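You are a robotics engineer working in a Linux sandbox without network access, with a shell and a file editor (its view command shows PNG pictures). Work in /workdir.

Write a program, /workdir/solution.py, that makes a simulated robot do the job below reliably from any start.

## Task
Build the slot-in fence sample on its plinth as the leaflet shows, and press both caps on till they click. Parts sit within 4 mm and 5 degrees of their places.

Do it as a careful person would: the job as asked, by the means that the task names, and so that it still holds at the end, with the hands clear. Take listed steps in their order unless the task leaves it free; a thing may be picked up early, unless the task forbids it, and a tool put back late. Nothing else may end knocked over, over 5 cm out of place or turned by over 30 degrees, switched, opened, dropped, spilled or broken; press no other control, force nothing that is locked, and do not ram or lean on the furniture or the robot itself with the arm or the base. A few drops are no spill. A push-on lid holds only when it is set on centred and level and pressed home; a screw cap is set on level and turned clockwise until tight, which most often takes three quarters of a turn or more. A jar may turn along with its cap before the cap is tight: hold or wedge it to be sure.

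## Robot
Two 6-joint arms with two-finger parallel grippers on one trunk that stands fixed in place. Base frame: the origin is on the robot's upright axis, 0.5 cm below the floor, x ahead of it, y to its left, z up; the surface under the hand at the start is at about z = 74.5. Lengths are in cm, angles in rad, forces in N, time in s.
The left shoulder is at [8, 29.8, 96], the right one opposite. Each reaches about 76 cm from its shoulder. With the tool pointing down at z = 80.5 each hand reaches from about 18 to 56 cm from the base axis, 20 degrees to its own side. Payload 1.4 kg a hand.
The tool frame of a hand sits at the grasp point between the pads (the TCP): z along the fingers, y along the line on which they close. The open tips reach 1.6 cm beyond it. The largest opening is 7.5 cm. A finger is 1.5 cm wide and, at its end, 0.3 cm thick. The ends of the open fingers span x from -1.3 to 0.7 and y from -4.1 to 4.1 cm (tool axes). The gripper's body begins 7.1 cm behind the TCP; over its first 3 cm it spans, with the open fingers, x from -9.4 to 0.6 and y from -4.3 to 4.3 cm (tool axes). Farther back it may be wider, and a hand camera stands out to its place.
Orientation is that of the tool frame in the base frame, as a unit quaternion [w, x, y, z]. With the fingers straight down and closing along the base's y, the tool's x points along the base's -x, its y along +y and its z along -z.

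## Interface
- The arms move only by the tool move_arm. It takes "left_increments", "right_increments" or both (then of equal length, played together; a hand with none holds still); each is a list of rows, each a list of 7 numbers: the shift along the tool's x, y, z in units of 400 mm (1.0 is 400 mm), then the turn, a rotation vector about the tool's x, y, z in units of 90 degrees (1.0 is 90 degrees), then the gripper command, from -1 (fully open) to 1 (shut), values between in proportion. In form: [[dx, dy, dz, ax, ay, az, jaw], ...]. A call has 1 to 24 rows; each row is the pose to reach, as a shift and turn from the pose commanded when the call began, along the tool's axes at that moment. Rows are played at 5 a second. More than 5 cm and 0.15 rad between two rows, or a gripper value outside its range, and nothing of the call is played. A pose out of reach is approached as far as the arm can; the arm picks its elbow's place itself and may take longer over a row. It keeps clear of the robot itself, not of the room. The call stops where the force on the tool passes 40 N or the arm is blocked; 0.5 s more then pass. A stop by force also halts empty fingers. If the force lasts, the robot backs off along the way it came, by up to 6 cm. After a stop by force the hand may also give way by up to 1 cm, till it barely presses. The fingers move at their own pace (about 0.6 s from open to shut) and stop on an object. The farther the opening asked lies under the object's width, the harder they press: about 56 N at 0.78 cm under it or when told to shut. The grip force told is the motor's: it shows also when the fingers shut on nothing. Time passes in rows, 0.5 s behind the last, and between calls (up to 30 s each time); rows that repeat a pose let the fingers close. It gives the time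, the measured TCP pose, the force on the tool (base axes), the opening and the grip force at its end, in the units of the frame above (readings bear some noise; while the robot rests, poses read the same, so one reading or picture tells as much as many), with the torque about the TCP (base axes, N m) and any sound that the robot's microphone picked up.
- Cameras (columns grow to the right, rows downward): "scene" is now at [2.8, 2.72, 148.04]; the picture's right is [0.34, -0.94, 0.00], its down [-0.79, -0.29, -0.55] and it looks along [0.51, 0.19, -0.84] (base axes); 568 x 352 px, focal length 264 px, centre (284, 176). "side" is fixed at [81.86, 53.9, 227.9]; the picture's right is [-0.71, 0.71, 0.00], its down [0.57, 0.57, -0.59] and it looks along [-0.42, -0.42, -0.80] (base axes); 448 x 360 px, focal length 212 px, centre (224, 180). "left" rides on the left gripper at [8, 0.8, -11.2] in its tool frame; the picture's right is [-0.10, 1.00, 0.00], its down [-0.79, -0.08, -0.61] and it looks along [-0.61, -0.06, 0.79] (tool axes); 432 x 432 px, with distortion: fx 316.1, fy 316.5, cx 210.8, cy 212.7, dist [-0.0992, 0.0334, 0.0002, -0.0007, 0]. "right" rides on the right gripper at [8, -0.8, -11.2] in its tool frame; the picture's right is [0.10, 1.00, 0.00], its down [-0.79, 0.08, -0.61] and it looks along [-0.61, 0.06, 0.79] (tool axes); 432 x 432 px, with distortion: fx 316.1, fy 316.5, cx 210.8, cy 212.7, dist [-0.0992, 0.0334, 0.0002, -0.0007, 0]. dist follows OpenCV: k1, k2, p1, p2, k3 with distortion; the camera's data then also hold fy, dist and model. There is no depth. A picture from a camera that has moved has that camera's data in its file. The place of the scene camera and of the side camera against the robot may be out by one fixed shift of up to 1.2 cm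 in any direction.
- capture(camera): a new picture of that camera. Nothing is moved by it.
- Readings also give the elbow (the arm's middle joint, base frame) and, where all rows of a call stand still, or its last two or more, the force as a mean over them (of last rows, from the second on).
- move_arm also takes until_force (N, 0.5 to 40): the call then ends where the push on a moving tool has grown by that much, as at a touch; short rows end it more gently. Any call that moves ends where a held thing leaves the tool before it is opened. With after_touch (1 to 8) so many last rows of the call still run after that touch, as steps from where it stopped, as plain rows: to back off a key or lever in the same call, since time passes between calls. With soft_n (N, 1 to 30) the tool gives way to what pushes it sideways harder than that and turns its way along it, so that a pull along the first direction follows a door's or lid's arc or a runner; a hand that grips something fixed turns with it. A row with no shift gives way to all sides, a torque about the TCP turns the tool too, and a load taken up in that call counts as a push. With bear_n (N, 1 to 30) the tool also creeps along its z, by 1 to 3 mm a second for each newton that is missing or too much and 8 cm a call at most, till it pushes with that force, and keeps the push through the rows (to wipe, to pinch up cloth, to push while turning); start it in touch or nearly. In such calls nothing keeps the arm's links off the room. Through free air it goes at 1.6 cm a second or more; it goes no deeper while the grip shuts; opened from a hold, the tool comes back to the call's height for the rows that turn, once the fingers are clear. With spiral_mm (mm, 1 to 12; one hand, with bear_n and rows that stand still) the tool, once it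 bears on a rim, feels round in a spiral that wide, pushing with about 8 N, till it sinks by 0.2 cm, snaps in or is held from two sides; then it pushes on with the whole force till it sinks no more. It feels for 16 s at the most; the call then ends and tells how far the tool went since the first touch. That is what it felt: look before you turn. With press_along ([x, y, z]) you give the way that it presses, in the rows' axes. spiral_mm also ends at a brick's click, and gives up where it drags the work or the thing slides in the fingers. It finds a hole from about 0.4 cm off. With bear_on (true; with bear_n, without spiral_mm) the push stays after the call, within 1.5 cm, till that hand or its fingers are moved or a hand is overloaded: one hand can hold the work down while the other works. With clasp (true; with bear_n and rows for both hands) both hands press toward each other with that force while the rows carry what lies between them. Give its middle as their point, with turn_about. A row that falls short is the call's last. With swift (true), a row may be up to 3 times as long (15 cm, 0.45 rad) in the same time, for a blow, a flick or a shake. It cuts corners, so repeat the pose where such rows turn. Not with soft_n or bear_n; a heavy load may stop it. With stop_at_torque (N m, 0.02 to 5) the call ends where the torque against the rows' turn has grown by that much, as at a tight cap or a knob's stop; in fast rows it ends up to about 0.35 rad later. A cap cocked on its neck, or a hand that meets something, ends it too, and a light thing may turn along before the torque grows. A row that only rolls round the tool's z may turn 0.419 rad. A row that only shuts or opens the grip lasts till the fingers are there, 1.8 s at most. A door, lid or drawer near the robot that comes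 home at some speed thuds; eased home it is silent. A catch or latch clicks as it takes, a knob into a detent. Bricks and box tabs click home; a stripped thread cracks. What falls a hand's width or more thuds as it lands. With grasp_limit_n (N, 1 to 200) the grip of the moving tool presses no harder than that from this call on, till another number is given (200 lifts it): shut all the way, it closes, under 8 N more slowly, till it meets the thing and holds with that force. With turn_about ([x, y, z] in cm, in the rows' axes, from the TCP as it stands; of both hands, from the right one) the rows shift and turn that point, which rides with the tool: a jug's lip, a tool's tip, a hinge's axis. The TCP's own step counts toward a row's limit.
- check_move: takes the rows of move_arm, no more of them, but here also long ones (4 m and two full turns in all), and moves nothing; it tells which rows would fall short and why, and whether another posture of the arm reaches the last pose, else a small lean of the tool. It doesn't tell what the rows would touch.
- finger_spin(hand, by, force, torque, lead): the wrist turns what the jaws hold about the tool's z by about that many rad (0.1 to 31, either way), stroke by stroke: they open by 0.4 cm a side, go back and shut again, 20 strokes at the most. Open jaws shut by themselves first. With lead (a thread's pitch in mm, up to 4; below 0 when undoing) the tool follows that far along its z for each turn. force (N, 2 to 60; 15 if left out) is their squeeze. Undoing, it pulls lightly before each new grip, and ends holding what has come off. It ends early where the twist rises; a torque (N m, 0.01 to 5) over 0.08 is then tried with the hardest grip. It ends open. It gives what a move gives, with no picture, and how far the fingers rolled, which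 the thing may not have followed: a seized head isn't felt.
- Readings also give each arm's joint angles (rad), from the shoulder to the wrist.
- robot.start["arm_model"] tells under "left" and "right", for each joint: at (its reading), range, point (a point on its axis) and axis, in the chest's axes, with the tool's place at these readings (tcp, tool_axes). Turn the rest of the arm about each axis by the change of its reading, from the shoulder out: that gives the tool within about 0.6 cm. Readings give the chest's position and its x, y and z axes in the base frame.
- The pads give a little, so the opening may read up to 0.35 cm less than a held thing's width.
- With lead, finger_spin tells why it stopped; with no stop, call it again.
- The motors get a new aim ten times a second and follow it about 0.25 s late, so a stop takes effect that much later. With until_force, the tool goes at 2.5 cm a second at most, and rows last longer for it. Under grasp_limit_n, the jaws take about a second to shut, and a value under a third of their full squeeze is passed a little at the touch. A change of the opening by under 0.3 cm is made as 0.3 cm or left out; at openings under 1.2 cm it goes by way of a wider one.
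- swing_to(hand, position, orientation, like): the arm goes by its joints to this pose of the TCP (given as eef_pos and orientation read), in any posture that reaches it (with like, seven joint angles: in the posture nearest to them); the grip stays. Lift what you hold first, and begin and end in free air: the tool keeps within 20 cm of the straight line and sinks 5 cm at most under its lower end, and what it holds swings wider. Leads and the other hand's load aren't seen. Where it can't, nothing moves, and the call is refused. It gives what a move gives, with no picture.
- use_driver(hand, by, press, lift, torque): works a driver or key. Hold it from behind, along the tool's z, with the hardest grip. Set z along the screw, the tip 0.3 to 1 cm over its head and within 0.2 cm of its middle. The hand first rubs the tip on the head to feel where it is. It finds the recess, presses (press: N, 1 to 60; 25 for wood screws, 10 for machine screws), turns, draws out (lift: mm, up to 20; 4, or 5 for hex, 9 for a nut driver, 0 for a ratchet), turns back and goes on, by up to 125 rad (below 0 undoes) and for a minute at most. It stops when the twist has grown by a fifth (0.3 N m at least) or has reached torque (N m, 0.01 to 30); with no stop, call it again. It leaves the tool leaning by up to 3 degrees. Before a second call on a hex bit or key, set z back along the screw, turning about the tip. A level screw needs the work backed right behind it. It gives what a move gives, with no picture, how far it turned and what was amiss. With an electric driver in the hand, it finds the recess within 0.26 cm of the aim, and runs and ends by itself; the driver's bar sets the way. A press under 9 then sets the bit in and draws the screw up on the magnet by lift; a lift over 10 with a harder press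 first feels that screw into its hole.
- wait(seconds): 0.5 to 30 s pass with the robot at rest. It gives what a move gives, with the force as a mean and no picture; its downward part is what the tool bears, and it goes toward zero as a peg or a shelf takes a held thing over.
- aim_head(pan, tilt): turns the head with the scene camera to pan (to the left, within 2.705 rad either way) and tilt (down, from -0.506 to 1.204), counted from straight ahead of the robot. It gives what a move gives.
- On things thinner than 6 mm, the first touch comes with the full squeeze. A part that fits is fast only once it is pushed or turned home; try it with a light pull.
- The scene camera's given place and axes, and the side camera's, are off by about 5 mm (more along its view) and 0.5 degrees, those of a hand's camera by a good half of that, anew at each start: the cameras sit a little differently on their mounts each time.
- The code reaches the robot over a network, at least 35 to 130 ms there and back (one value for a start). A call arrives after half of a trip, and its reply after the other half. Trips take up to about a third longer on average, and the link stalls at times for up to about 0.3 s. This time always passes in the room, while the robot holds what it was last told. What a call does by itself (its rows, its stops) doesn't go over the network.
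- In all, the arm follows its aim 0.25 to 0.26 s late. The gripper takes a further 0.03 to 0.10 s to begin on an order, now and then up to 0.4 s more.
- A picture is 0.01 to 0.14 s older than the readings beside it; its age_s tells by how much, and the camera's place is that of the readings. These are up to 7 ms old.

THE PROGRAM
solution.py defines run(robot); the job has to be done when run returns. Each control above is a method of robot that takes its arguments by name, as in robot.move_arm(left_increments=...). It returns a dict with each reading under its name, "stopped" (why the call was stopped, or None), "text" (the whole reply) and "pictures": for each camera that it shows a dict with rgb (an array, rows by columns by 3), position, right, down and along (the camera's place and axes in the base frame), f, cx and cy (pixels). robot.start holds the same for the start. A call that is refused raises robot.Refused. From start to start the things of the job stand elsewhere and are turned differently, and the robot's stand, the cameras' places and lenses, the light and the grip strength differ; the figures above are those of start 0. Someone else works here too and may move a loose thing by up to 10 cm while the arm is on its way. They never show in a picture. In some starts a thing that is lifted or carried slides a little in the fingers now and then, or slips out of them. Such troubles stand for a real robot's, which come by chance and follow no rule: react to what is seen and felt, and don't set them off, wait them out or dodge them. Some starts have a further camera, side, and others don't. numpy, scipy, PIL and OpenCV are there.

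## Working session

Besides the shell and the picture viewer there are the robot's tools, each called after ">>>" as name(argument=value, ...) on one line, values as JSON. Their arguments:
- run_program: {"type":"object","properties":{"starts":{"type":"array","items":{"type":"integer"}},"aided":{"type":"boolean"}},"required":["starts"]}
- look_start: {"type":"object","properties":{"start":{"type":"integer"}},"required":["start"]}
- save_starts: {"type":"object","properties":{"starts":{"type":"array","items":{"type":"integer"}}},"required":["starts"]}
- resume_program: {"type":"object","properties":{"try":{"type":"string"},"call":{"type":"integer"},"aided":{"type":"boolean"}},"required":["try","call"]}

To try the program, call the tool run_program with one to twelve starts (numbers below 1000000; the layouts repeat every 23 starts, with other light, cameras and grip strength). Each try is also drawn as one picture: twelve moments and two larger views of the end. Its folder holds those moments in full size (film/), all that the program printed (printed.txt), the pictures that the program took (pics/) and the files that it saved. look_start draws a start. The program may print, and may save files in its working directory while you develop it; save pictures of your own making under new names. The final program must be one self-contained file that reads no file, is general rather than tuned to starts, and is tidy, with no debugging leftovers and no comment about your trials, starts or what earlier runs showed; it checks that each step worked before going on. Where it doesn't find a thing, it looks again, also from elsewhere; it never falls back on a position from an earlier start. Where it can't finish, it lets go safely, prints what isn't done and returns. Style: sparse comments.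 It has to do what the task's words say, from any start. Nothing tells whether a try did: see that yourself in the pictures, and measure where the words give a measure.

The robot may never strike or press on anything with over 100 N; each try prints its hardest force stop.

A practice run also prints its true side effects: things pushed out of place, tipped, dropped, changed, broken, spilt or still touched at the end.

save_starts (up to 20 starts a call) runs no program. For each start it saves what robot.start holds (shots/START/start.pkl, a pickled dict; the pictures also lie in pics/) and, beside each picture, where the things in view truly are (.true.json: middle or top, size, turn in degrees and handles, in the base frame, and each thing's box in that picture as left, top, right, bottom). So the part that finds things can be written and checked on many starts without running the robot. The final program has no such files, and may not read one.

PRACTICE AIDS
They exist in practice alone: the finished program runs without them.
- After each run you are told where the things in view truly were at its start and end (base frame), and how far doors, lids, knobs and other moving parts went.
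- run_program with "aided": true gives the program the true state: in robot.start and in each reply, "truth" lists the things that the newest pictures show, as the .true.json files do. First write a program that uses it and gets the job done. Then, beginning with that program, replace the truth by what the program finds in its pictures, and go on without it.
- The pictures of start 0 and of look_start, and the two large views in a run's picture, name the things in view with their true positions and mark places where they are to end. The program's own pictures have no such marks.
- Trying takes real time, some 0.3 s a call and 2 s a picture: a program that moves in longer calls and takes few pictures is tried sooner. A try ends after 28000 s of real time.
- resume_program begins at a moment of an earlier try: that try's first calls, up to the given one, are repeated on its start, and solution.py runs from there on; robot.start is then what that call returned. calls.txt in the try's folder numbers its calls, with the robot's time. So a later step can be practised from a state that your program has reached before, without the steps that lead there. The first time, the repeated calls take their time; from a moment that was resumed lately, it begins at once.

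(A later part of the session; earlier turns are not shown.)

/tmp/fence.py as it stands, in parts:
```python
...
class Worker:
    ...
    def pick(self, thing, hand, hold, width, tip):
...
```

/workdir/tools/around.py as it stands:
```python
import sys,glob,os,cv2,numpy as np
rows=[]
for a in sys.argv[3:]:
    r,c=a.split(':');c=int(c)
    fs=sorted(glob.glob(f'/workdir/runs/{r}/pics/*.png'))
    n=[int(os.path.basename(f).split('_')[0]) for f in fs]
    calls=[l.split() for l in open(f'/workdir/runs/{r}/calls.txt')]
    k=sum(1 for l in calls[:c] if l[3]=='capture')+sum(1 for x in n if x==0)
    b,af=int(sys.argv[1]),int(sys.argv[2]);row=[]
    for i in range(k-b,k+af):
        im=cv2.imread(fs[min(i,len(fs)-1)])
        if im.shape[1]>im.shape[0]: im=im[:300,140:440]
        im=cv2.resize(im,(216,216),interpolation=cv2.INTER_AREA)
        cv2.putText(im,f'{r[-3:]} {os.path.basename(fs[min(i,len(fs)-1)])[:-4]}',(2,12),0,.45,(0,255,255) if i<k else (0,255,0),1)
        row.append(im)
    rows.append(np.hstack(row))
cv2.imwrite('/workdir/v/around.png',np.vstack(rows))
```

View /workdir/v/around.png

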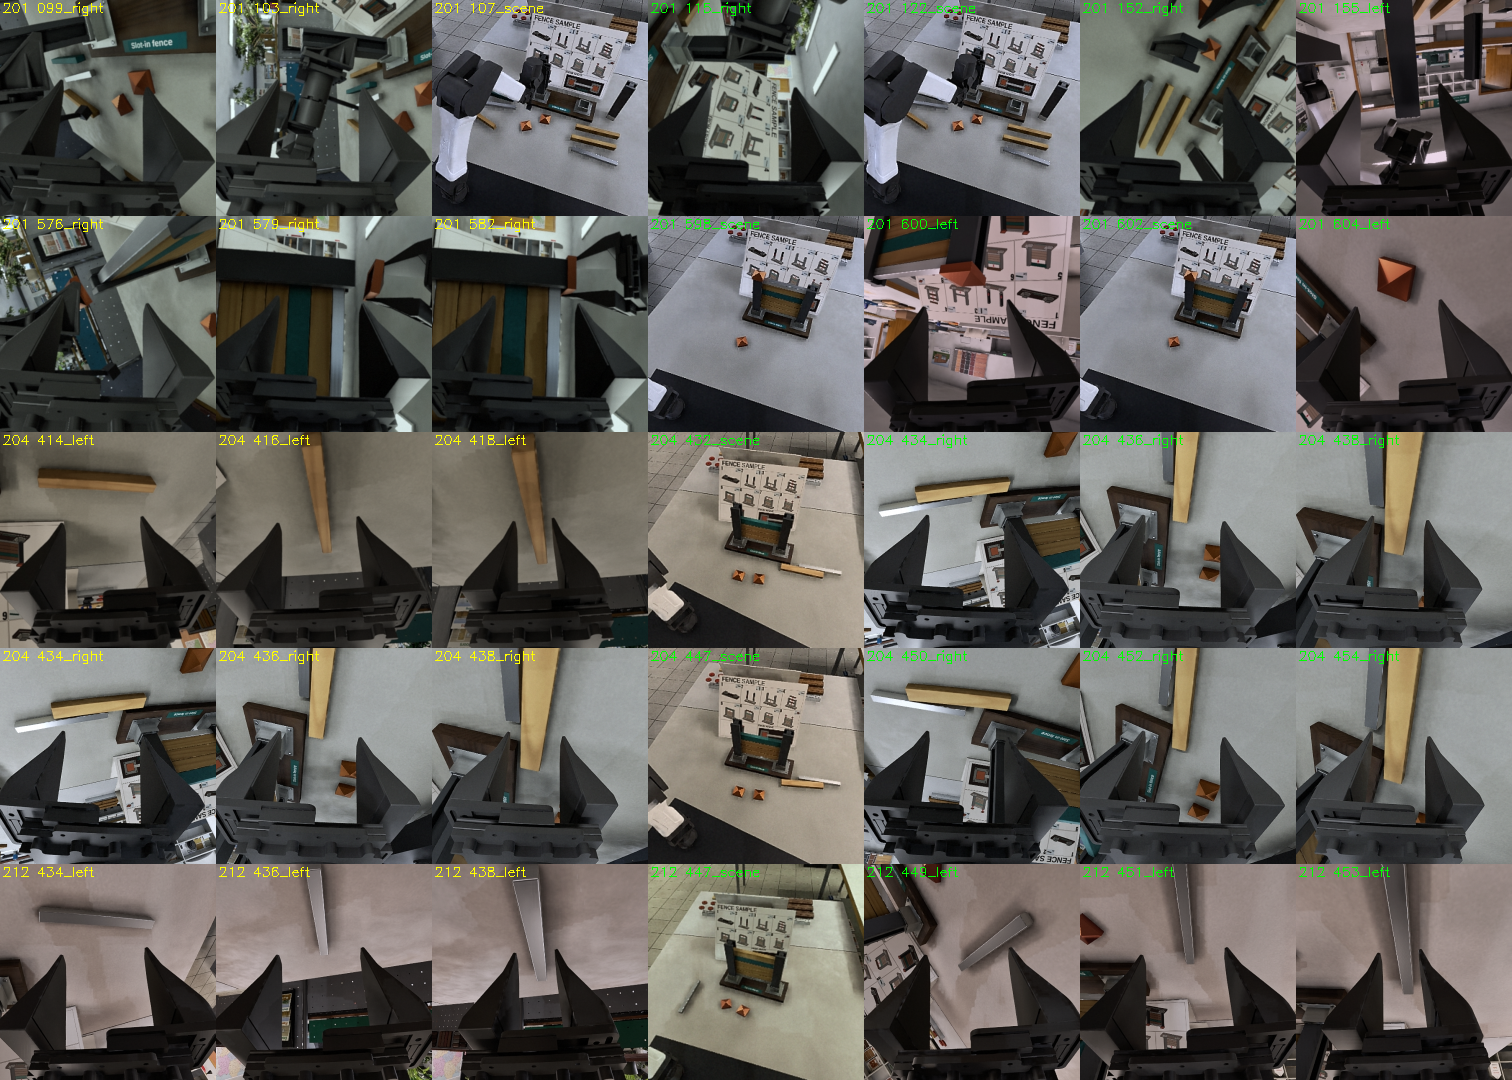

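```bash
cd /workdir && python tools/around.py 3 3 040_start201:81 041_start202:191 041_start202:281 041_start204:118 041_start206:492 && cp v/around.png v/around1.png && python tools/around.py 3 3 041_start207:116 041_start208:446 041_start209:331 041_start209:344 041_start210:158 041_start211:32
```

```text
(no output)
```

View /workdir/v/around1.png

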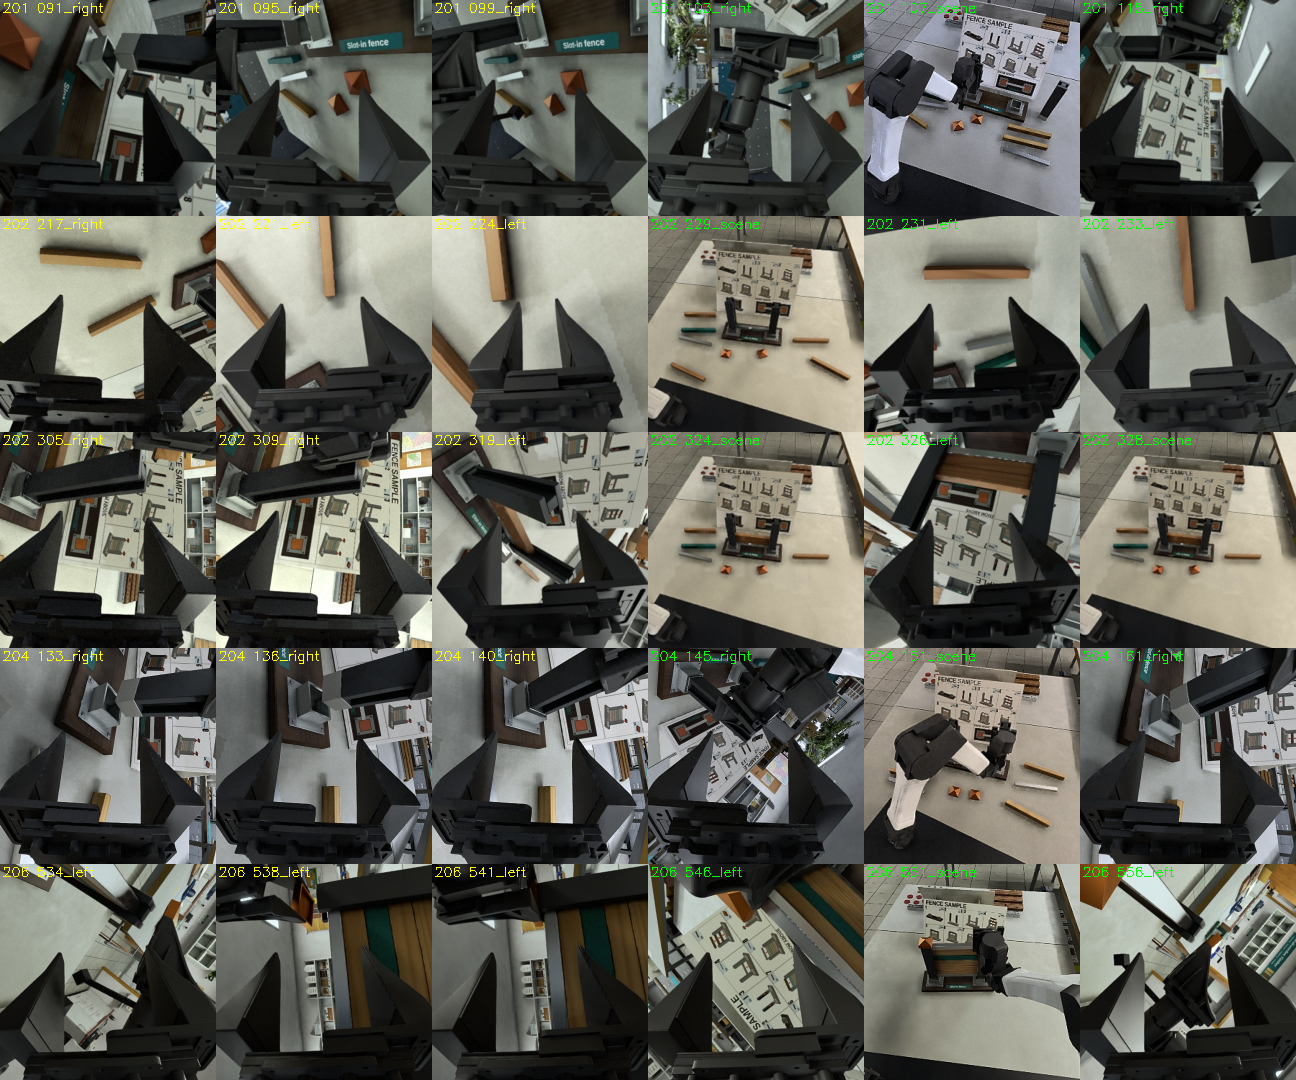

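View /workdir/v/around.png

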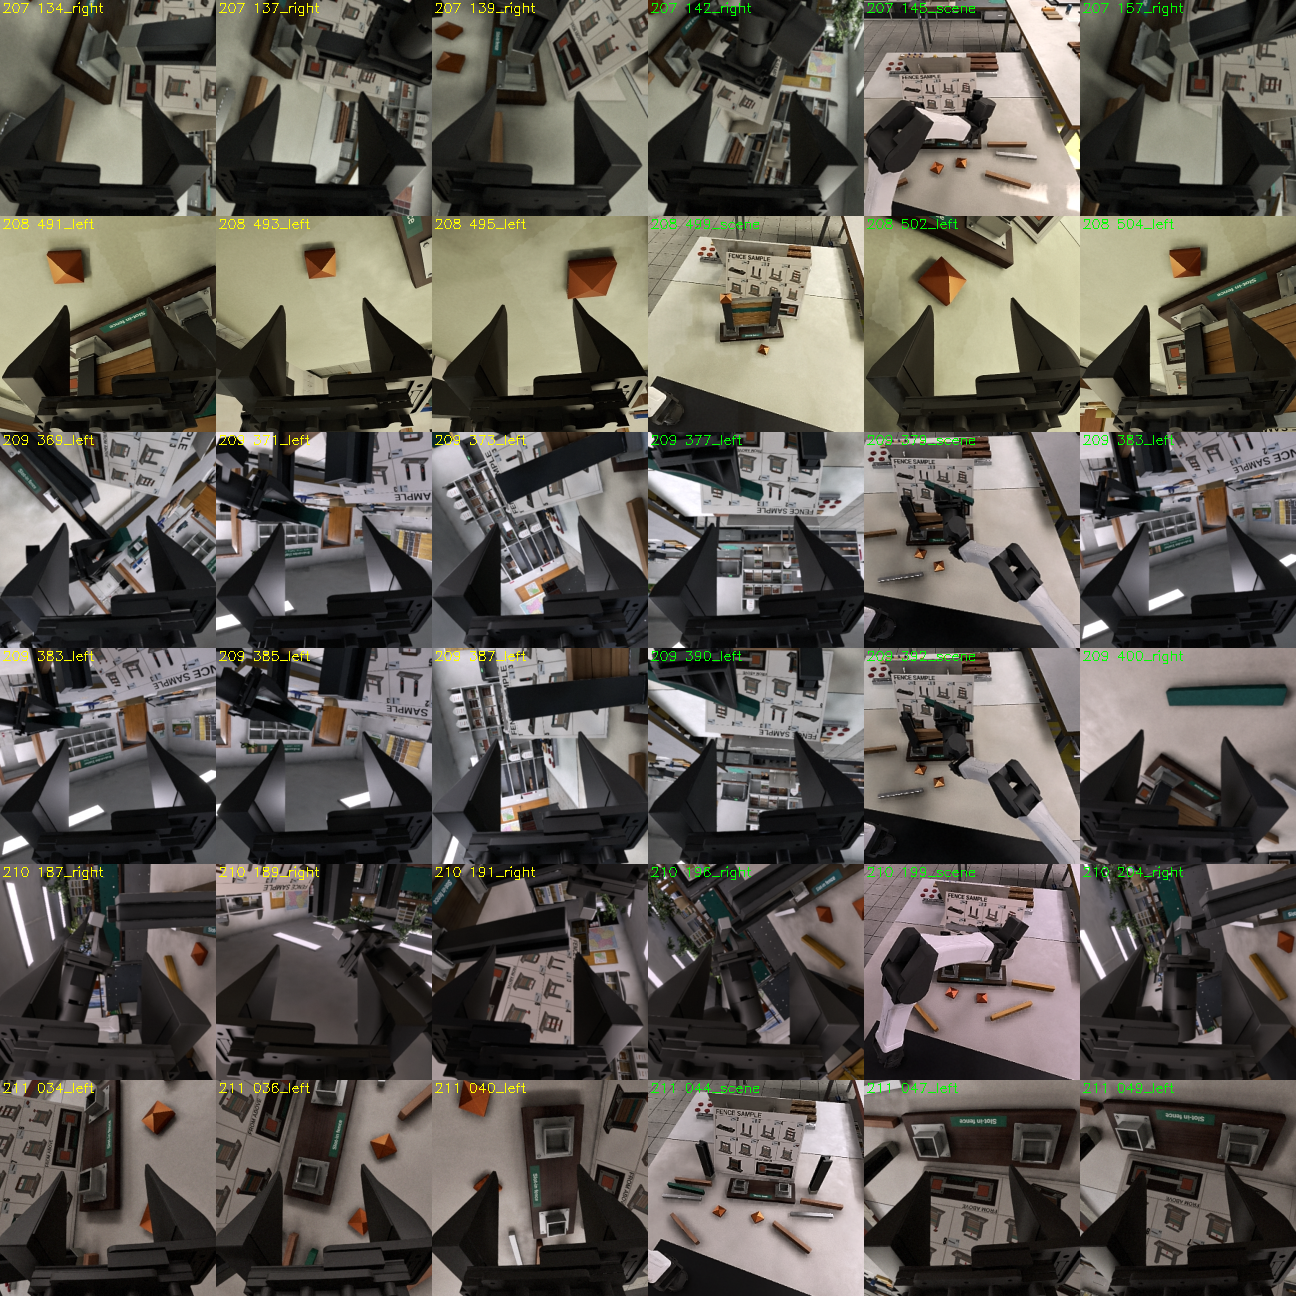

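>>> run_program(starts=[214,215,216,217,218,219,220,221,222])

```text
start 214: the program ran to its end; ended at 1285 s after 561 calls; force stops 0; side effects: none; picture: runs/042_start214/film.png
truly, at the start (base frame, cm): fence plinth middle [56.9, 14.3, 75.9], turned -74.0 degrees; grooved post middle [61.8, 42.2, 84.1], turned -93.0 degrees; grooved post middle [66.9, -15.3, 84.1], turned -93.0 degrees; fence rail middle [43.6, 49.6, 74.2], turned -77.0 degrees; larch slat middle [35.4, -7.5, 74.7], turned -84.0 degrees; larch slat middle [33.6, 32.8, 74.7], turned -111.0 degrees; larch slat middle [43.1, -5.4, 74.7], turned -102.0 degrees; teal slat middle [51.6, 47.4, 74.7], turned -80.0 degrees; larch slat middle [56.4, 45.6, 74.7], turned -81.0 degrees; fence rail middle [53.3, -19.0, 74.2], turned -81.0 degrees; pyramid cap middle [38.2, 14.2, 74.4], turned -104.0 degrees; pyramid cap middle [44.5, 8.1, 74.4], turned -79.0 degrees
truly, at the end (base frame, cm): fence plinth middle [61.5, 7.0, 75.9], turned -73.0 degrees; grooved post middle [58.4, 17.0, 86.6], turned -73.0 degrees; grooved post middle [64.5, -2.9, 86.6], turned -73.0 degrees; fence rail middle [61.5, 7.1, 95.4], turned -73.0 degrees; larch slat middle [61.4, 7.1, 81.8], turned -73.0 degrees; larch slat middle [61.5, 7.1, 87.5], turned -73.0 degrees; larch slat middle [61.5, 7.0, 84.7], turned -73.0 degrees; teal slat middle [61.5, 7.0, 90.3], turned 107.0 degrees; larch slat middle [61.5, 7.1, 93.2], turned 107.0 degrees; fence rail middle [61.4, 7.1, 79.6], turned -73.0 degrees; pyramid cap middle [64.5, -2.9, 97.6], turned -163.0 degrees; pyramid cap middle [58.4, 17.0, 97.6], turned -73.0 degrees
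The fence is built and both caps have clicked.

start 215: the program ran to its end; ended at 1226 s after 552 calls; force stops 0; side effects: none; picture: runs/042_start215/film.png
truly, at the start (base frame, cm): fence plinth middle [60.7, 3.3, 76.6], turned -96.0 degrees; grooved post middle [70.2, 34.5, 84.9], turned -117.0 degrees; grooved post middle [67.9, -24.2, 84.9], turned -87.0 degrees; fence rail middle [50.6, 29.8, 74.8], turned -97.0 degrees; larch slat middle [37.8, -15.7, 75.4], turned -96.0 degrees; larch slat middle [38.9, 28.0, 75.4], turned -70.0 degrees; larch slat middle [52.4, -28.1, 75.4], turned -86.0 degrees; teal slat middle [56.3, 39.4, 75.4], turned -85.0 degrees; larch slat middle [61.4, 34.4, 75.4], turned -91.0 degrees; fence rail middle [47.8, -22.7, 74.8], turned -94.0 degrees; pyramid cap middle [44.5, 12.8, 75.0], turned -115.0 degrees; pyramid cap middle [43.0, 3.4, 75.0], turned -87.0 degrees
truly, at the end (base frame, cm): fence plinth middle [60.7, 3.3, 76.6], turned -96.0 degrees; grooved post middle [61.7, 13.9, 87.5], turned -95.0 degrees; grooved post middle [59.7, -7.3, 87.5], turned -96.0 degrees; fence rail middle [60.7, 3.3, 96.5], turned 84.0 degrees; larch slat middle [60.7, 3.3, 82.6], turned -95.0 degrees; larch slat middle [60.7, 3.2, 85.5], turned -96.0 degrees; larch slat middle [60.7, 3.4, 88.4], turned -96.0 degrees; teal slat middle [60.7, 3.3, 91.3], turned 84.0 degrees; larch slat middle [60.7, 3.3, 94.2], turned -96.0 degrees; fence rail middle [60.7, 3.4, 80.3], turned 85.0 degrees; pyramid cap middle [61.7, 13.9, 98.8], turned -95.0 degrees; pyramid cap middle [59.7, -7.3, 98.8], turned 175.0 degrees
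The fence is built and both caps have clicked.

start 216: the program ran to its end; ended at 1182 s after 530 calls; force stops 0; side effects: none; picture: runs/042_start216/film.png
truly, at the start (base frame, cm): fence plinth middle [55.8, 8.1, 75.8], turned -93.0 degrees; grooved post middle [68.4, 31.7, 84.7], turned -111.0 degrees; grooved post middle [61.6, -21.2, 84.7], turned -121.0 degrees; fence rail middle [50.3, 38.0, 73.9], turned -96.0 degrees; larch slat middle [31.5, -19.1, 74.6], turned -94.0 degrees; larch slat middle [36.0, 34.4, 74.6], turned -91.0 degrees; larch slat middle [53.0, -25.1, 74.6], turned -92.0 degrees; teal slat middle [56.0, 40.8, 74.6], turned -98.0 degrees; larch slat middle [62.5, 38.6, 74.6], turned -96.0 degrees; fence rail middle [47.0, -26.4, 73.9], turned -102.0 degrees; pyramid cap middle [43.4, 19.7, 74.2], turned -99.0 degrees; pyramid cap middle [43.5, -2.2, 74.2], turned -90.0 degrees
truly, at the end (base frame, cm): fence plinth middle [55.9, 8.1, 75.8], turned -93.0 degrees; grooved post middle [56.4, 19.4, 87.5], turned -93.0 degrees; grooved post middle [55.3, -3.2, 87.5], turned -93.0 degrees; fence rail middle [55.8, 8.1, 97.1], turned 87.0 degrees; larch slat middle [55.8, 8.0, 82.3], turned -93.0 degrees; larch slat middle [55.8, 8.0, 85.3], turned 87.0 degrees; larch slat middle [55.8, 8.0, 88.4], turned -93.0 degrees; teal slat middle [55.8, 8.1, 91.5], turned 87.0 degrees; larch slat middle [55.8, 8.1, 94.6], turned 87.0 degrees; fence rail middle [55.9, 8.1, 79.8], turned 87.0 degrees; pyramid cap middle [56.4, 19.4, 99.4], turned -3.0 degrees; pyramid cap middle [55.3, -3.2, 99.4], turned -93.0 degrees
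The fence is built and both caps have clicked.

start 217: the program ran to its end; ended at 1360 s after 605 calls; force stops 0; side effects: none; picture: runs/042_start217/film.png
truly, at the start (base frame, cm): fence plinth middle [52.5, 21.3, 76.3], turned -79.0 degrees; grooved post middle [61.6, 50.0, 85.5], turned -49.0 degrees; grooved post middle [62.4, -0.2, 85.5], turned -39.0 degrees; fence rail middle [37.9, 54.8, 74.4], turned -97.0 degrees; larch slat middle [36.4, -5.5, 75.0], turned -92.0 degrees; larch slat middle [26.3, 47.4, 75.0], turned -71.0 degrees; larch slat middle [57.6, -12.2, 75.0], turned -67.0 degrees; teal slat middle [52.4, 56.7, 75.0], turned -79.0 degrees; larch slat middle [47.6, 55.5, 75.0], turned -78.0 degrees; fence rail middle [51.5, -10.6, 74.4], turned -76.0 degrees; pyramid cap middle [36.0, 25.1, 74.6], turned -107.0 degrees; pyramid cap middle [37.8, 14.6, 74.6], turned -80.0 degrees; fence sample leaflet middle [74.9, 20.4, 85.8], turned -86.0 degrees
truly, at the end (base frame, cm): fence plinth middle [52.5, 21.3, 76.3], turned -79.0 degrees; grooved post middle [50.4, 32.8, 88.3], turned -79.0 degrees; grooved post middle [54.7, 9.8, 88.3], turned -80.0 degrees; fence rail middle [52.5, 21.2, 80.4], turned 101.0 degrees; larch slat middle [52.6, 21.2, 83.0], turned -79.0 degrees; larch slat middle [52.5, 21.3, 86.1], turned -79.0 degrees; larch slat middle [52.6, 21.3, 89.3], turned -79.0 degrees; teal slat middle [52.5, 21.3, 92.5], turned -79.0 degrees; larch slat middle [52.5, 21.3, 95.7], turned -79.0 degrees; fence rail middle [52.5, 21.3, 98.2], turned -79.0 degrees; pyramid cap middle [50.4, 32.8, 100.7], turned -169.0 degrees; pyramid cap middle [54.7, 9.8, 100.7], turned -79.0 degrees
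The fence is built and both caps have clicked.

start 218: the program ran to its end; ended at 1167 s after 509 calls; force stops 0; side effects: none; picture: runs/042_start218/film.png
truly, at the start (base frame, cm): fence plinth middle [56.1, 16.1, 76.8], turned -82.0 degrees; grooved post middle [64.6, 39.2, 85.8], turned -64.0 degrees; grooved post middle [67.9, -9.5, 85.8], turned -46.0 degrees; fence rail middle [43.7, 48.2, 74.9], turned -82.0 degrees; larch slat middle [45.5, -7.0, 75.5], turned -97.0 degrees; larch slat middle [34.6, 35.0, 75.5], turned -106.0 degrees; larch slat middle [57.8, -18.1, 75.5], turned -80.0 degrees; teal slat middle [50.1, 50.3, 75.5], turned -91.0 degrees; larch slat middle [56.7, 50.1, 75.5], turned -80.0 degrees; fence rail middle [53.7, -19.0, 74.9], turned -84.0 degrees; pyramid cap middle [39.7, 18.8, 75.1], turned -106.0 degrees; pyramid cap middle [43.9, 8.1, 75.1], turned -69.0 degrees
truly, at the end (base frame, cm): fence plinth middle [56.1, 16.1, 76.8], turned -82.0 degrees; grooved post middle [54.5, 27.5, 88.6], turned -82.0 degrees; grooved post middle [57.8, 4.7, 88.6], turned -82.0 degrees; fence rail middle [56.1, 16.2, 98.4], turned 98.0 degrees; larch slat middle [56.1, 16.1, 83.3], turned -82.0 degrees; larch slat middle [56.2, 16.1, 86.5], turned -82.0 degrees; larch slat middle [56.1, 16.1, 89.6], turned 98.0 degrees; teal slat middle [56.1, 16.2, 92.8], turned 98.0 degrees; larch slat middle [56.1, 16.2, 95.9], turned 98.0 degrees; fence rail middle [56.1, 16.1, 80.8], turned -82.0 degrees; pyramid cap middle [54.5, 27.5, 100.8], turned 8.0 degrees; pyramid cap middle [57.8, 4.7, 100.8], turned -82.0 degrees
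The fence is built and both caps have clicked.

start 219: the program ran to its end; ended at 1071 s after 488 calls; force stops 0; side effects: none; picture: runs/042_start219/film.png
truly, at the start (base frame, cm): fence plinth middle [56.0, 20.3, 75.9], turned -80.0 degrees; grooved post middle [56.2, 54.8, 84.0], turned -78.0 degrees; grooved post middle [67.0, -2.8, 84.0], turned -46.0 degrees; fence rail middle [38.0, 48.5, 74.2], turned -78.0 degrees; larch slat middle [51.5, -14.8, 74.7], turned -90.0 degrees; larch slat middle [32.5, 37.5, 74.7], turned -97.0 degrees; larch slat middle [60.8, -11.9, 74.7], turned -93.0 degrees; teal slat middle [40.6, 56.0, 74.7], turned -78.0 degrees; larch slat middle [49.2, 47.7, 74.7], turned -80.0 degrees; fence rail middle [38.6, -3.2, 74.2], turned -69.0 degrees; pyramid cap middle [39.4, 21.1, 74.3], turned -75.0 degrees; pyramid cap middle [43.9, 12.1, 74.3], turned -58.0 degrees
truly, at the end (base frame, cm): fence plinth middle [56.0, 20.3, 75.9], turned -80.0 degrees; grooved post middle [54.3, 30.5, 86.5], turned -81.0 degrees; grooved post middle [57.7, 10.1, 86.5], turned -80.0 degrees; fence rail middle [56.0, 20.4, 95.2], turned 99.0 degrees; larch slat middle [56.0, 20.3, 84.6], turned -81.0 degrees; larch slat middle [56.0, 20.2, 81.7], turned 100.0 degrees; larch slat middle [56.0, 20.3, 87.4], turned 99.0 degrees; teal slat middle [56.0, 20.3, 90.2], turned 99.0 degrees; larch slat middle [56.0, 20.3, 93.0], turned 99.0 degrees; fence rail middle [56.0, 20.2, 79.5], turned -81.0 degrees; pyramid cap middle [54.3, 30.5, 97.4], turned 9.0 degrees; pyramid cap middle [57.7, 10.1, 97.4], turned -80.0 degrees
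The fence is built and both caps have clicked.

start 220: the program ran to its end; ended at 1308 s after 585 calls; force stops 0; side effects: none; picture: runs/042_start220/film.png
truly, at the start (base frame, cm): fence plinth middle [56.9, 3.0, 75.7], turned -99.0 degrees; grooved post middle [73.4, 28.1, 84.0], turned -82.0 degrees; grooved post middle [58.3, -19.1, 84.0], turned -66.0 degrees; fence rail middle [53.2, 38.4, 73.9], turned -105.0 degrees; larch slat middle [30.8, -12.7, 74.5], turned -104.0 degrees; larch slat middle [41.8, 32.4, 74.5], turned -80.0 degrees; larch slat middle [52.8, -32.5, 74.5], turned -101.0 degrees; teal slat middle [58.4, 34.2, 74.5], turned -100.0 degrees; larch slat middle [65.5, 33.0, 74.5], turned -97.0 degrees; fence rail middle [36.7, -11.5, 73.9], turned -93.0 degrees; pyramid cap middle [45.4, 5.6, 74.1], turned -105.0 degrees; pyramid cap middle [43.5, -2.0, 74.1], turned -97.0 degrees
truly, at the end (base frame, cm): fence plinth middle [56.9, 3.0, 75.7], turned -99.0 degrees; grooved post middle [58.7, 13.4, 86.6], turned -100.0 degrees; grooved post middle [55.1, -7.5, 86.6], turned -100.0 degrees; fence rail middle [56.9, 3.0, 95.6], turned 81.0 degrees; larch slat middle [56.9, 2.9, 81.7], turned 81.0 degrees; larch slat middle [56.9, 2.9, 84.6], turned -99.0 degrees; larch slat middle [56.9, 3.0, 87.5], turned -99.0 degrees; teal slat middle [56.9, 3.0, 90.4], turned -99.0 degrees; larch slat middle [56.9, 3.0, 93.3], turned -99.0 degrees; fence rail middle [56.9, 2.9, 79.4], turned -100.0 degrees; pyramid cap middle [58.7, 13.4, 97.9], turned -100.0 degrees; pyramid cap middle [55.1, -7.5, 97.9], turned -100.0 degrees
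The fence is built and both caps have clicked.

start 221: the program ran to its end; ended at 1135 s after 503 calls; force stops 0; side effects: none; picture: runs/042_start221/film.png
truly, at the start (base frame, cm): fence plinth middle [57.9, 13.3, 77.2], turned -82.0 degrees; grooved post middle [66.5, 39.1, 86.0], turned -109.0 degrees; grooved post middle [62.9, -12.1, 86.0], turned -59.0 degrees; fence rail middle [45.5, 45.4, 75.2], turned -89.0 degrees; larch slat middle [38.0, -13.8, 75.9], turned -119.0 degrees; larch slat middle [38.2, 40.8, 75.9], turned -98.0 degrees; larch slat middle [54.6, -18.5, 75.9], turned -93.0 degrees; teal slat middle [53.1, 45.4, 75.9], turned -84.0 degrees; larch slat middle [59.0, 47.4, 75.9], turned -99.0 degrees; fence rail middle [49.3, -21.1, 75.2], turned -88.0 degrees; pyramid cap middle [45.8, 17.4, 75.5], turned -89.0 degrees; pyramid cap middle [43.1, 3.9, 75.5], turned -104.0 degrees
truly, at the end (base frame, cm): fence plinth middle [57.9, 13.3, 77.2], turned -82.0 degrees; grooved post middle [56.3, 24.5, 88.8], turned -82.0 degrees; grooved post middle [59.6, 2.0, 88.8], turned -82.0 degrees; fence rail middle [58.0, 13.3, 98.5], turned 98.0 degrees; larch slat middle [57.9, 13.2, 83.6], turned 98.0 degrees; larch slat middle [58.0, 13.2, 86.7], turned -82.0 degrees; larch slat middle [58.0, 13.2, 89.8], turned 98.0 degrees; teal slat middle [58.0, 13.2, 92.9], turned -82.0 degrees; larch slat middle [58.0, 13.2, 96.0], turned 98.0 degrees; fence rail middle [57.9, 13.3, 81.1], turned -82.0 degrees; pyramid cap middle [56.3, 24.5, 100.9], turned -82.0 degrees; pyramid cap middle [59.6, 2.0, 100.9], turned -172.0 degrees
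The fence is built and both caps have clicked.

start 222: the program ran to its end; ended at 1181 s after 521 calls; force stops 0; side effects: none; picture: runs/042_start222/film.png
truly, at the start (base frame, cm): fence plinth middle [54.0, 14.6, 76.4], turned -81.0 degrees; grooved post middle [62.7, 39.9, 84.4], turned -80.0 degrees; grooved post middle [61.9, -13.2, 84.4], turned -70.0 degrees; fence rail middle [33.2, 35.5, 74.7], turned -97.0 degrees; larch slat middle [37.6, -14.2, 75.3], turned -110.0 degrees; larch slat middle [40.6, 50.9, 75.3], turned -72.0 degrees; larch slat middle [55.9, -15.9, 75.3], turned -75.0 degrees; teal slat middle [49.6, 46.8, 75.3], turned -87.0 degrees; larch slat middle [55.3, 46.4, 75.3], turned -71.0 degrees; fence rail middle [48.8, -15.8, 74.7], turned -82.0 degrees; pyramid cap middle [39.8, 15.6, 74.9], turned -77.0 degrees; pyramid cap middle [43.7, 6.1, 74.9], turned -83.0 degrees
truly, at the end (base frame, cm): fence plinth middle [54.0, 14.6, 76.4], turned -81.0 degrees; grooved post middle [52.3, 24.7, 86.9], turned -81.0 degrees; grooved post middle [55.6, 4.5, 86.9], turned -81.0 degrees; fence rail middle [54.0, 14.5, 80.0], turned 99.0 degrees; larch slat middle [54.0, 14.6, 82.2], turned -81.0 degrees; larch slat middle [54.0, 14.5, 87.8], turned -81.0 degrees; larch slat middle [54.0, 14.6, 85.0], turned 99.0 degrees; teal slat middle [54.0, 14.5, 90.6], turned 99.0 degrees; larch slat middle [54.0, 14.5, 93.4], turned -81.0 degrees; fence rail middle [54.0, 14.5, 95.6], turned -81.0 degrees; pyramid cap middle [52.3, 24.7, 97.8], turned 9.0 degrees; pyramid cap middle [55.6, 4.5, 97.8], turned -170.0 degrees
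The fence is built and both caps have clicked.
```

```bash
cd /workdir && A=""; B=""; for d in runs/042_*; do for n in $(grep -n wait $d/calls.txt | cut -d: -f1); do p=$(sed -n "$((n-1))p" $d/calls.txt | awk '{print $4}'); echo ${d#runs/} $(sed -n ${n}p $d/calls.txt) after $p; if [ $p = capture ]; then B="$B ${d#runs/}:$n"; else A="$A ${d#runs/}:$n"; fi; done; done; python tools/around.py 3 3 $A && cp v/around.png v/around1.png; python tools/around.py 3 2 $B; md5sum solution.py runs/042_start222/solution.py runs/040_start200/solution.py
```

```text
042_start214 31 75.4 s wait after capture
042_start214 114 262.8 s wait after capture
042_start215 230 503.6 s wait after capture
042_start215 328 715.7 s wait after move_arm
042_start215 341 743.8 s wait after move_arm
042_start215 355 773.4 s wait after move_arm
042_start216 157 337.5 s wait after capture
042_start216 332 726.0 s wait after capture
042_start217 160 343.4 s wait after capture
042_start217 195 428.5 s wait after capture
042_start217 220 488.0 s wait after move_arm
042_start217 317 706.1 s wait after move_arm
042_start218 336 763.3 s wait after capture
042_start220 221 464.9 s wait after capture
042_start220 241 511.9 s wait after capture
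042_start220 285 620.8 s wait after capture
042_start220 386 853.9 s wait after capture
042_start222 399 894.0 s wait after move_arm
d8d4b4b184d77bd242a4b373f5ac80ff  solution.py
d8d4b4b184d77bd242a4b373f5ac80ff  runs/042_start222/solution.py
d8d4b4b184d77bd242a4b373f5ac80ff  runs/040_start200/solution.py
```

View /workdir/v/around1.png

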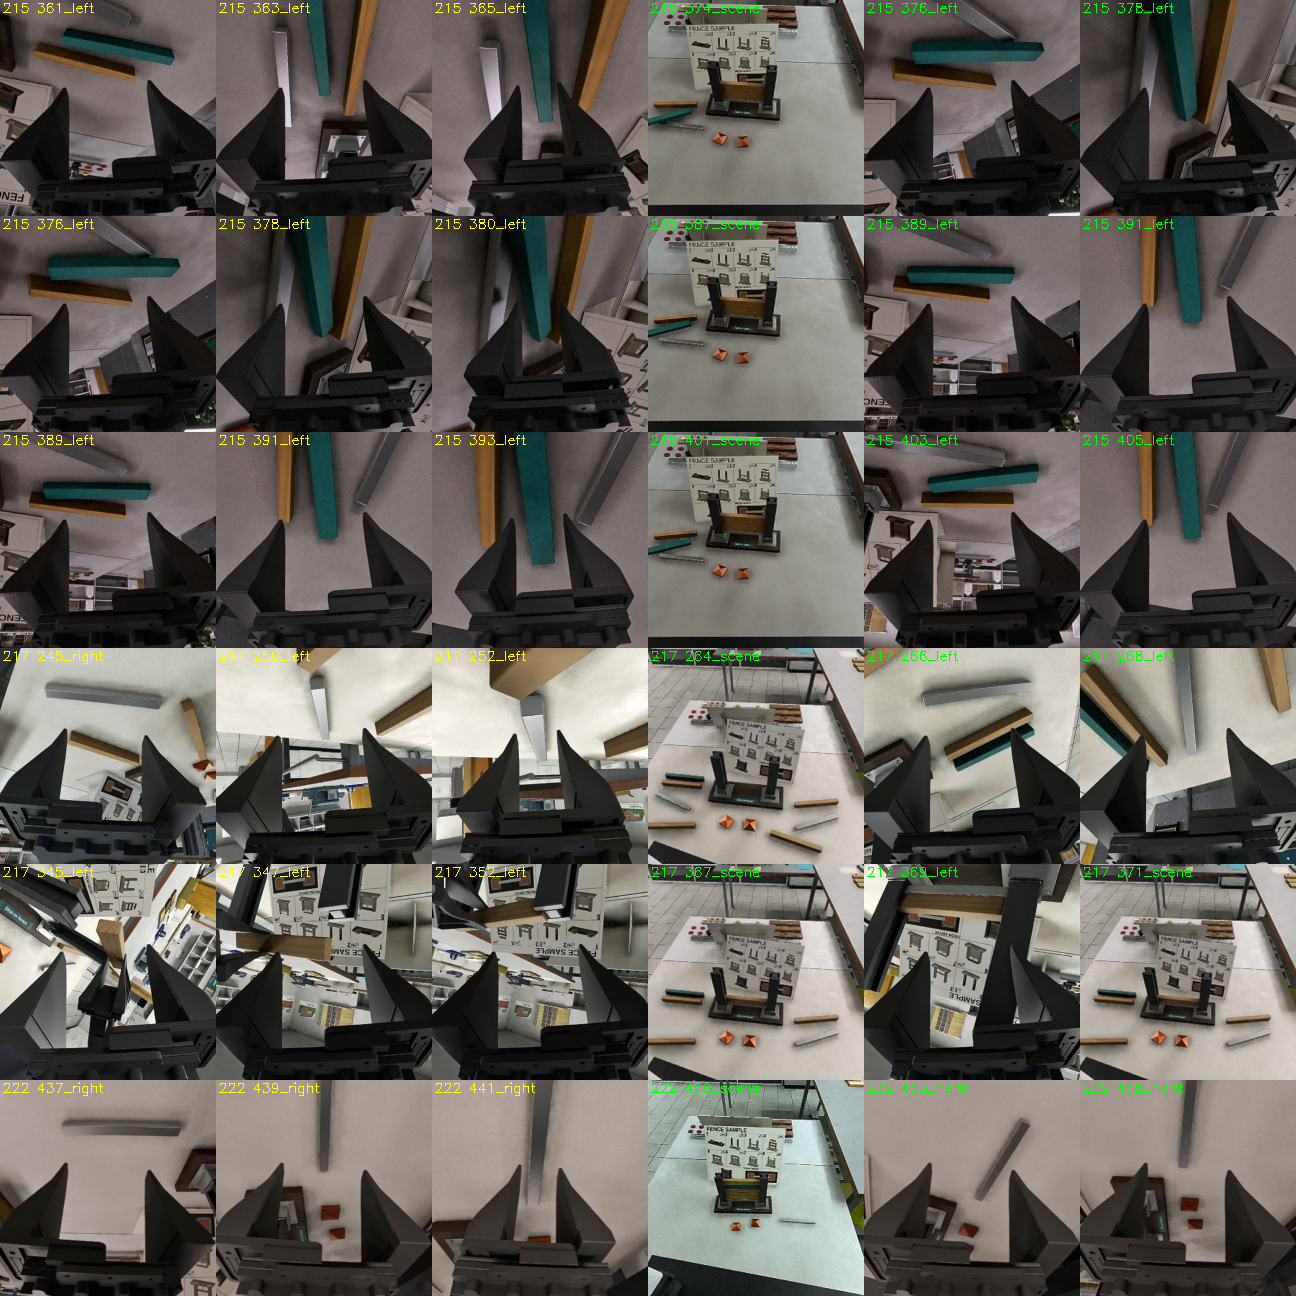

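View /workdir/v/around.png

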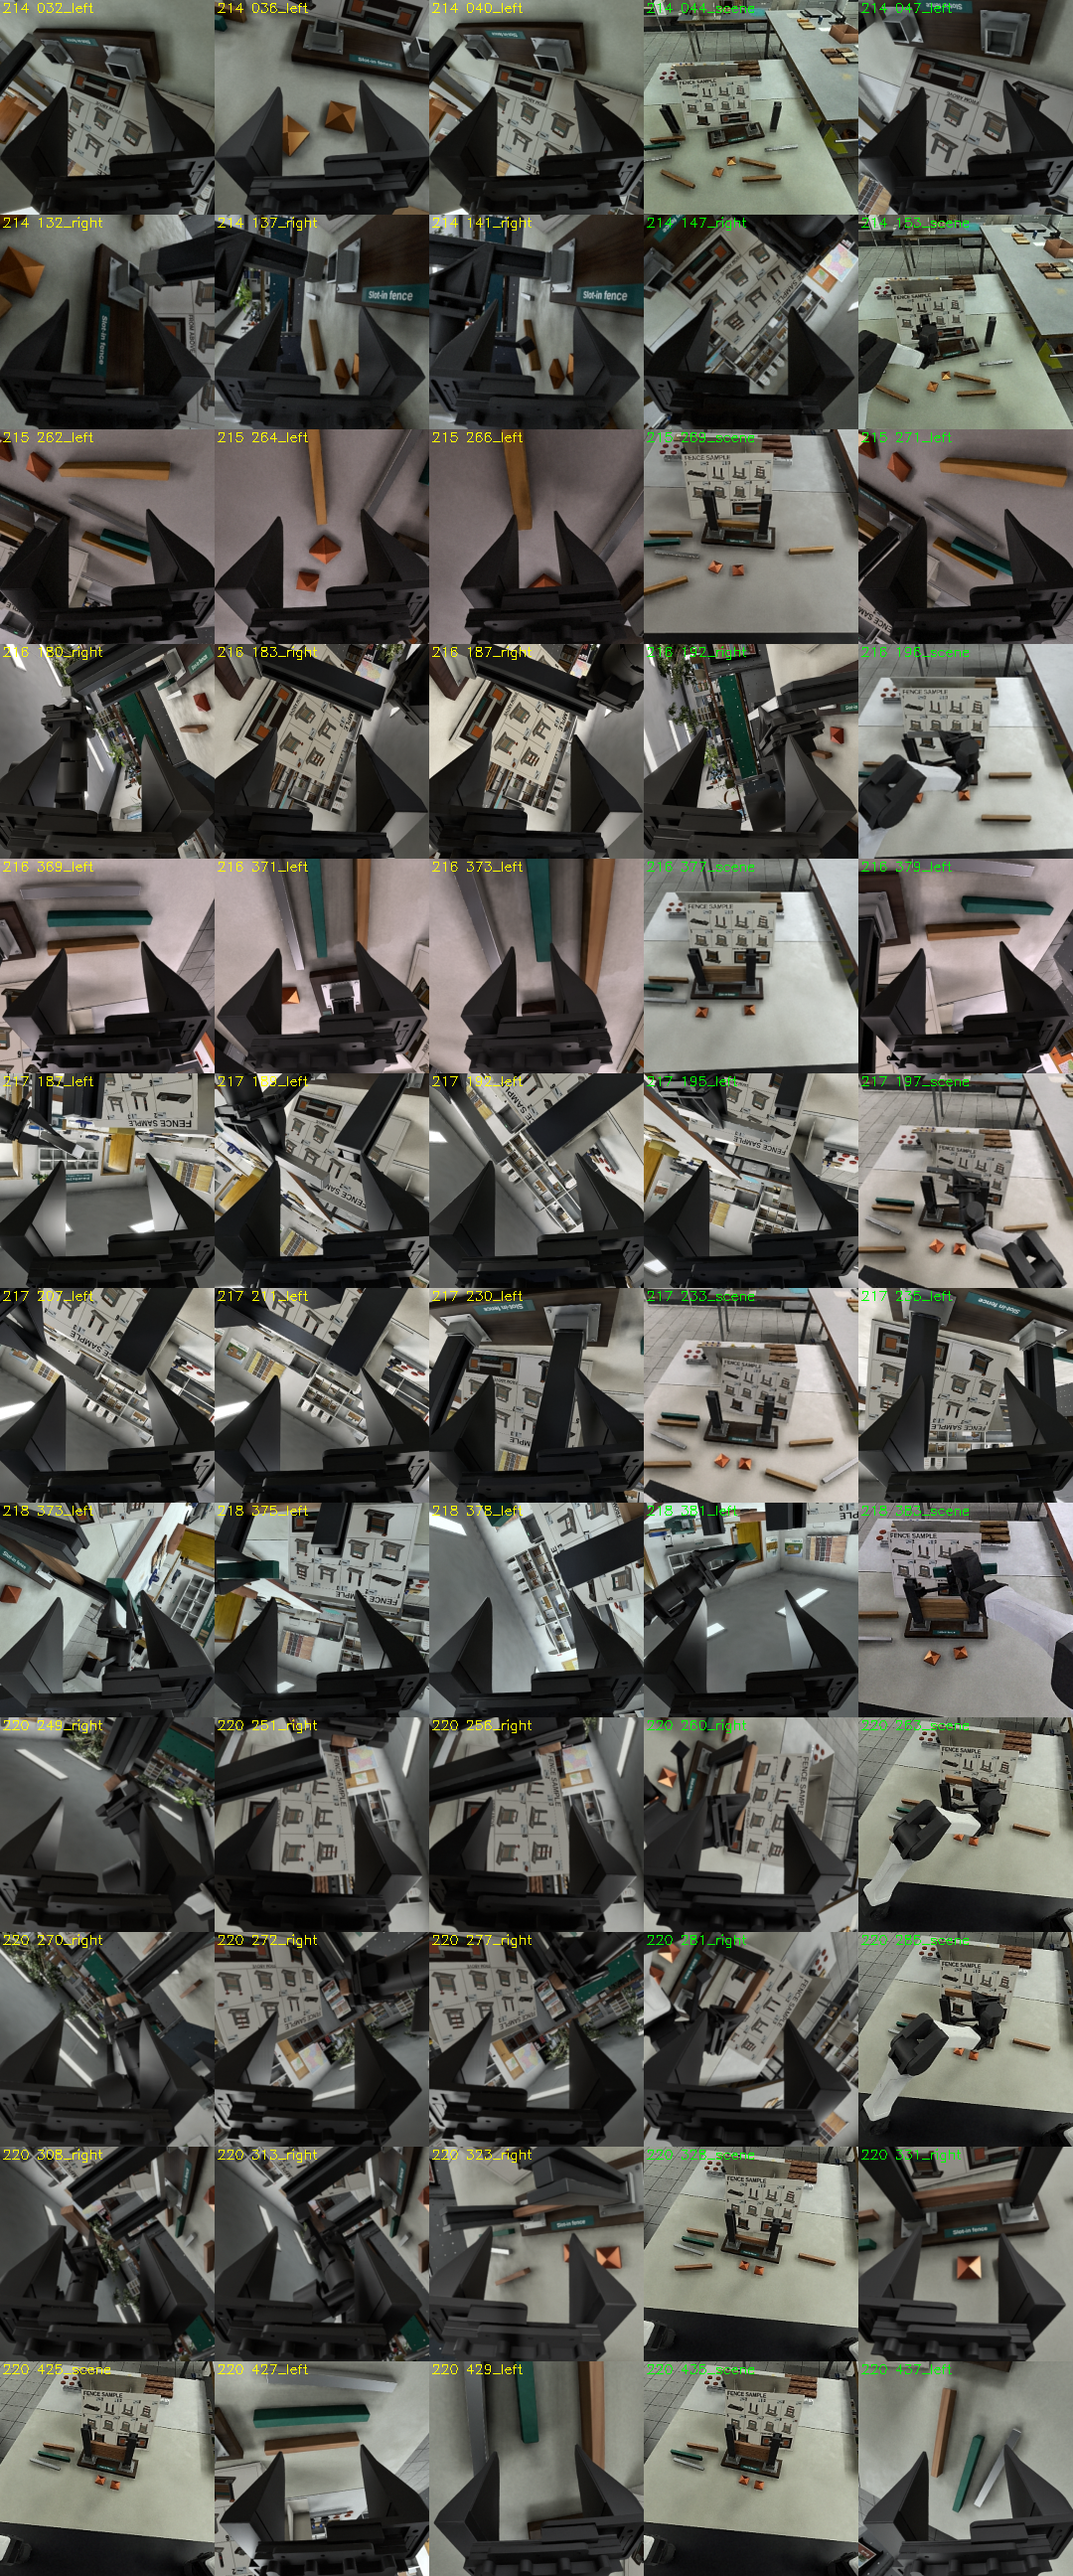

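View /workdir/runs/042_start214/film.png

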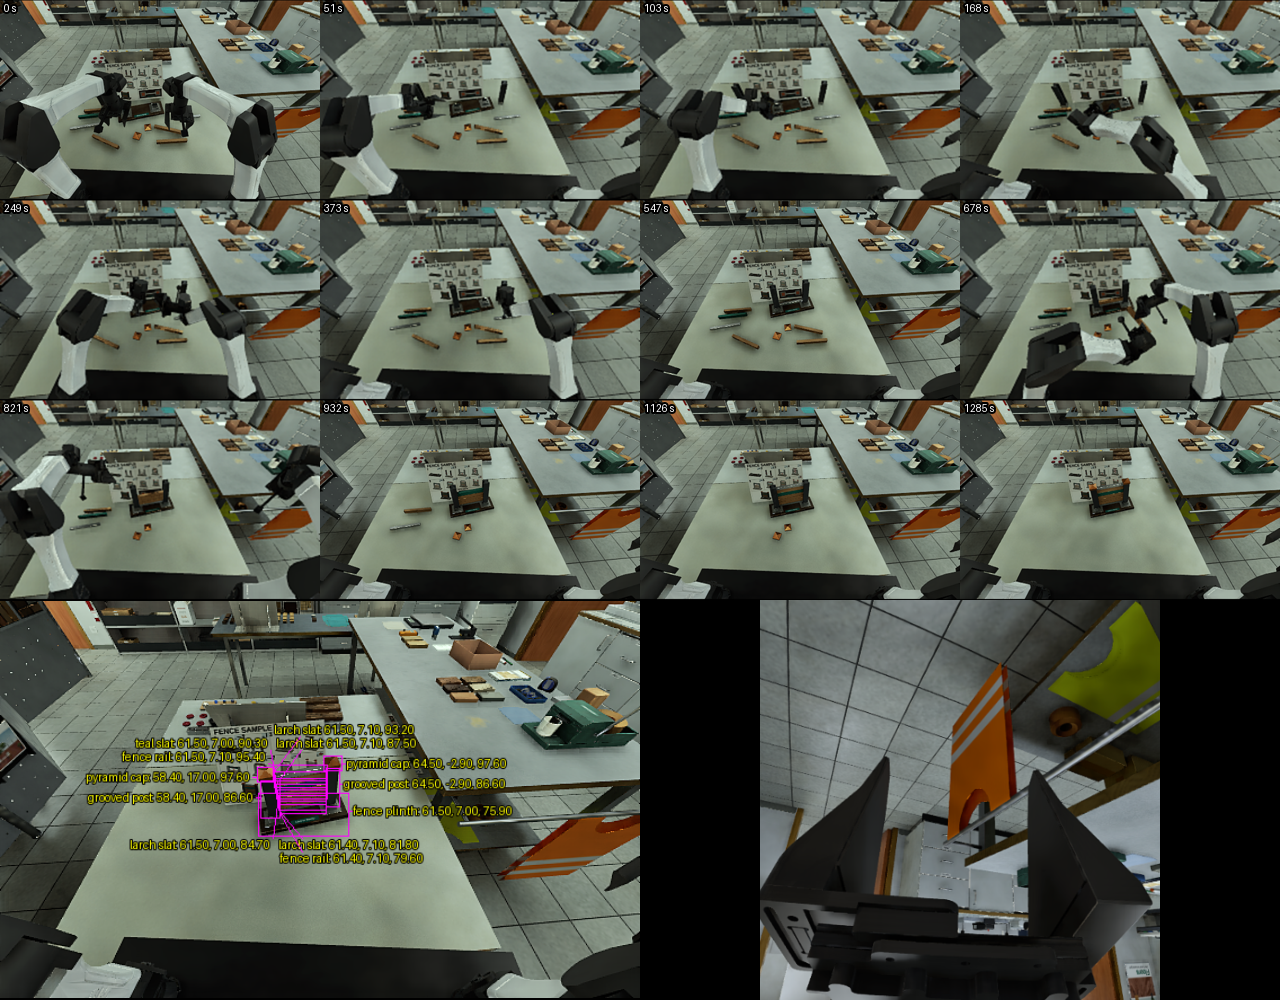

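```bash
cd /workdir && cat > tools/pick.py <<'E'
import sys,glob,os,cv2,numpy as np
cols,size=int(sys.argv[1]),int(sys.argv[2]);ims=[]
for a in sys.argv[3:]:
    r,c=a.split(':');lo,hi=map(int,c.split('-'))
    for f in sorted(glob.glob(f'/workdir/runs/{r}/pics/*.png')):
        n=int(os.path.basename(f).split('_')[0])
        if lo<=n<=hi:
            im=cv2.imread(f)
            if im.shape[1]>im.shape[0]: im=cv2.copyMakeBorder(im,0,im.shape[1]-im.shape[0],0,0,0)
            im=cv2.resize(im,(size,size),interpolation=cv2.INTER_AREA)
            im=(255*(im/255.)**.7).astype(np.uint8)
            cv2.putText(im,f'{r[-3:]} {os.path.basename(f)[:-4]}',(2,12),0,.45,(0,255,255),1);ims.append(im)
while len(ims)%cols: ims.append(ims[0]*0)
cv2.imwrite('/workdir/v/pick.png',np.vstack([np.hstack(ims[i:i+cols]) for i in range(0,len(ims),cols)]))
E
python tools/pick.py 4 400 042_start217:176-233; sed -n 140,196p runs/042_start217/calls.txt | awk '{printf "%s:%s:%s ",$1,$2,substr($4,1,1)}'
```

```text
140:301.9:m 141:306.6:m 142:306.7:c 143:308.2:m 144:308.3:c 145:310.8:m 146:312.0:m 147:313.2:m 148:315.0:m 149:320.8:m 150:322.8:m 151:323.8:s 152:329.0:m 153:330.4:m 154:333.3:m 155:333.4:c 156:336.5:m 157:336.6:c 158:340.6:m 159:340.7:c 160:343.4:w 161:346.1:m 162:346.2:c 163:352.1:m 164:352.2:c 165:354.1:m 166:355.7:m 167:361.2:m 168:362.4:m 169:362.5:c 170:369.4:m 171:369.5:c 172:374.3:m 173:374.4:c 174:376.5:m 175:381.9:m 176:384.3:m 177:384.4:c 178:386.5:m 179:390.6:m 180:392.2:m 181:396.0:m 182:397.6:m 183:399.4:m 184:403.4:m 185:405.2:m 186:407.0:m 187:408.2:m 188:409.5:m 189:411.1:m 190:413.9:s 191:419.3:m 192:423.3:m 193:425.7:m 194:425.8:c 195:428.5:w 196:432.1:m 
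```

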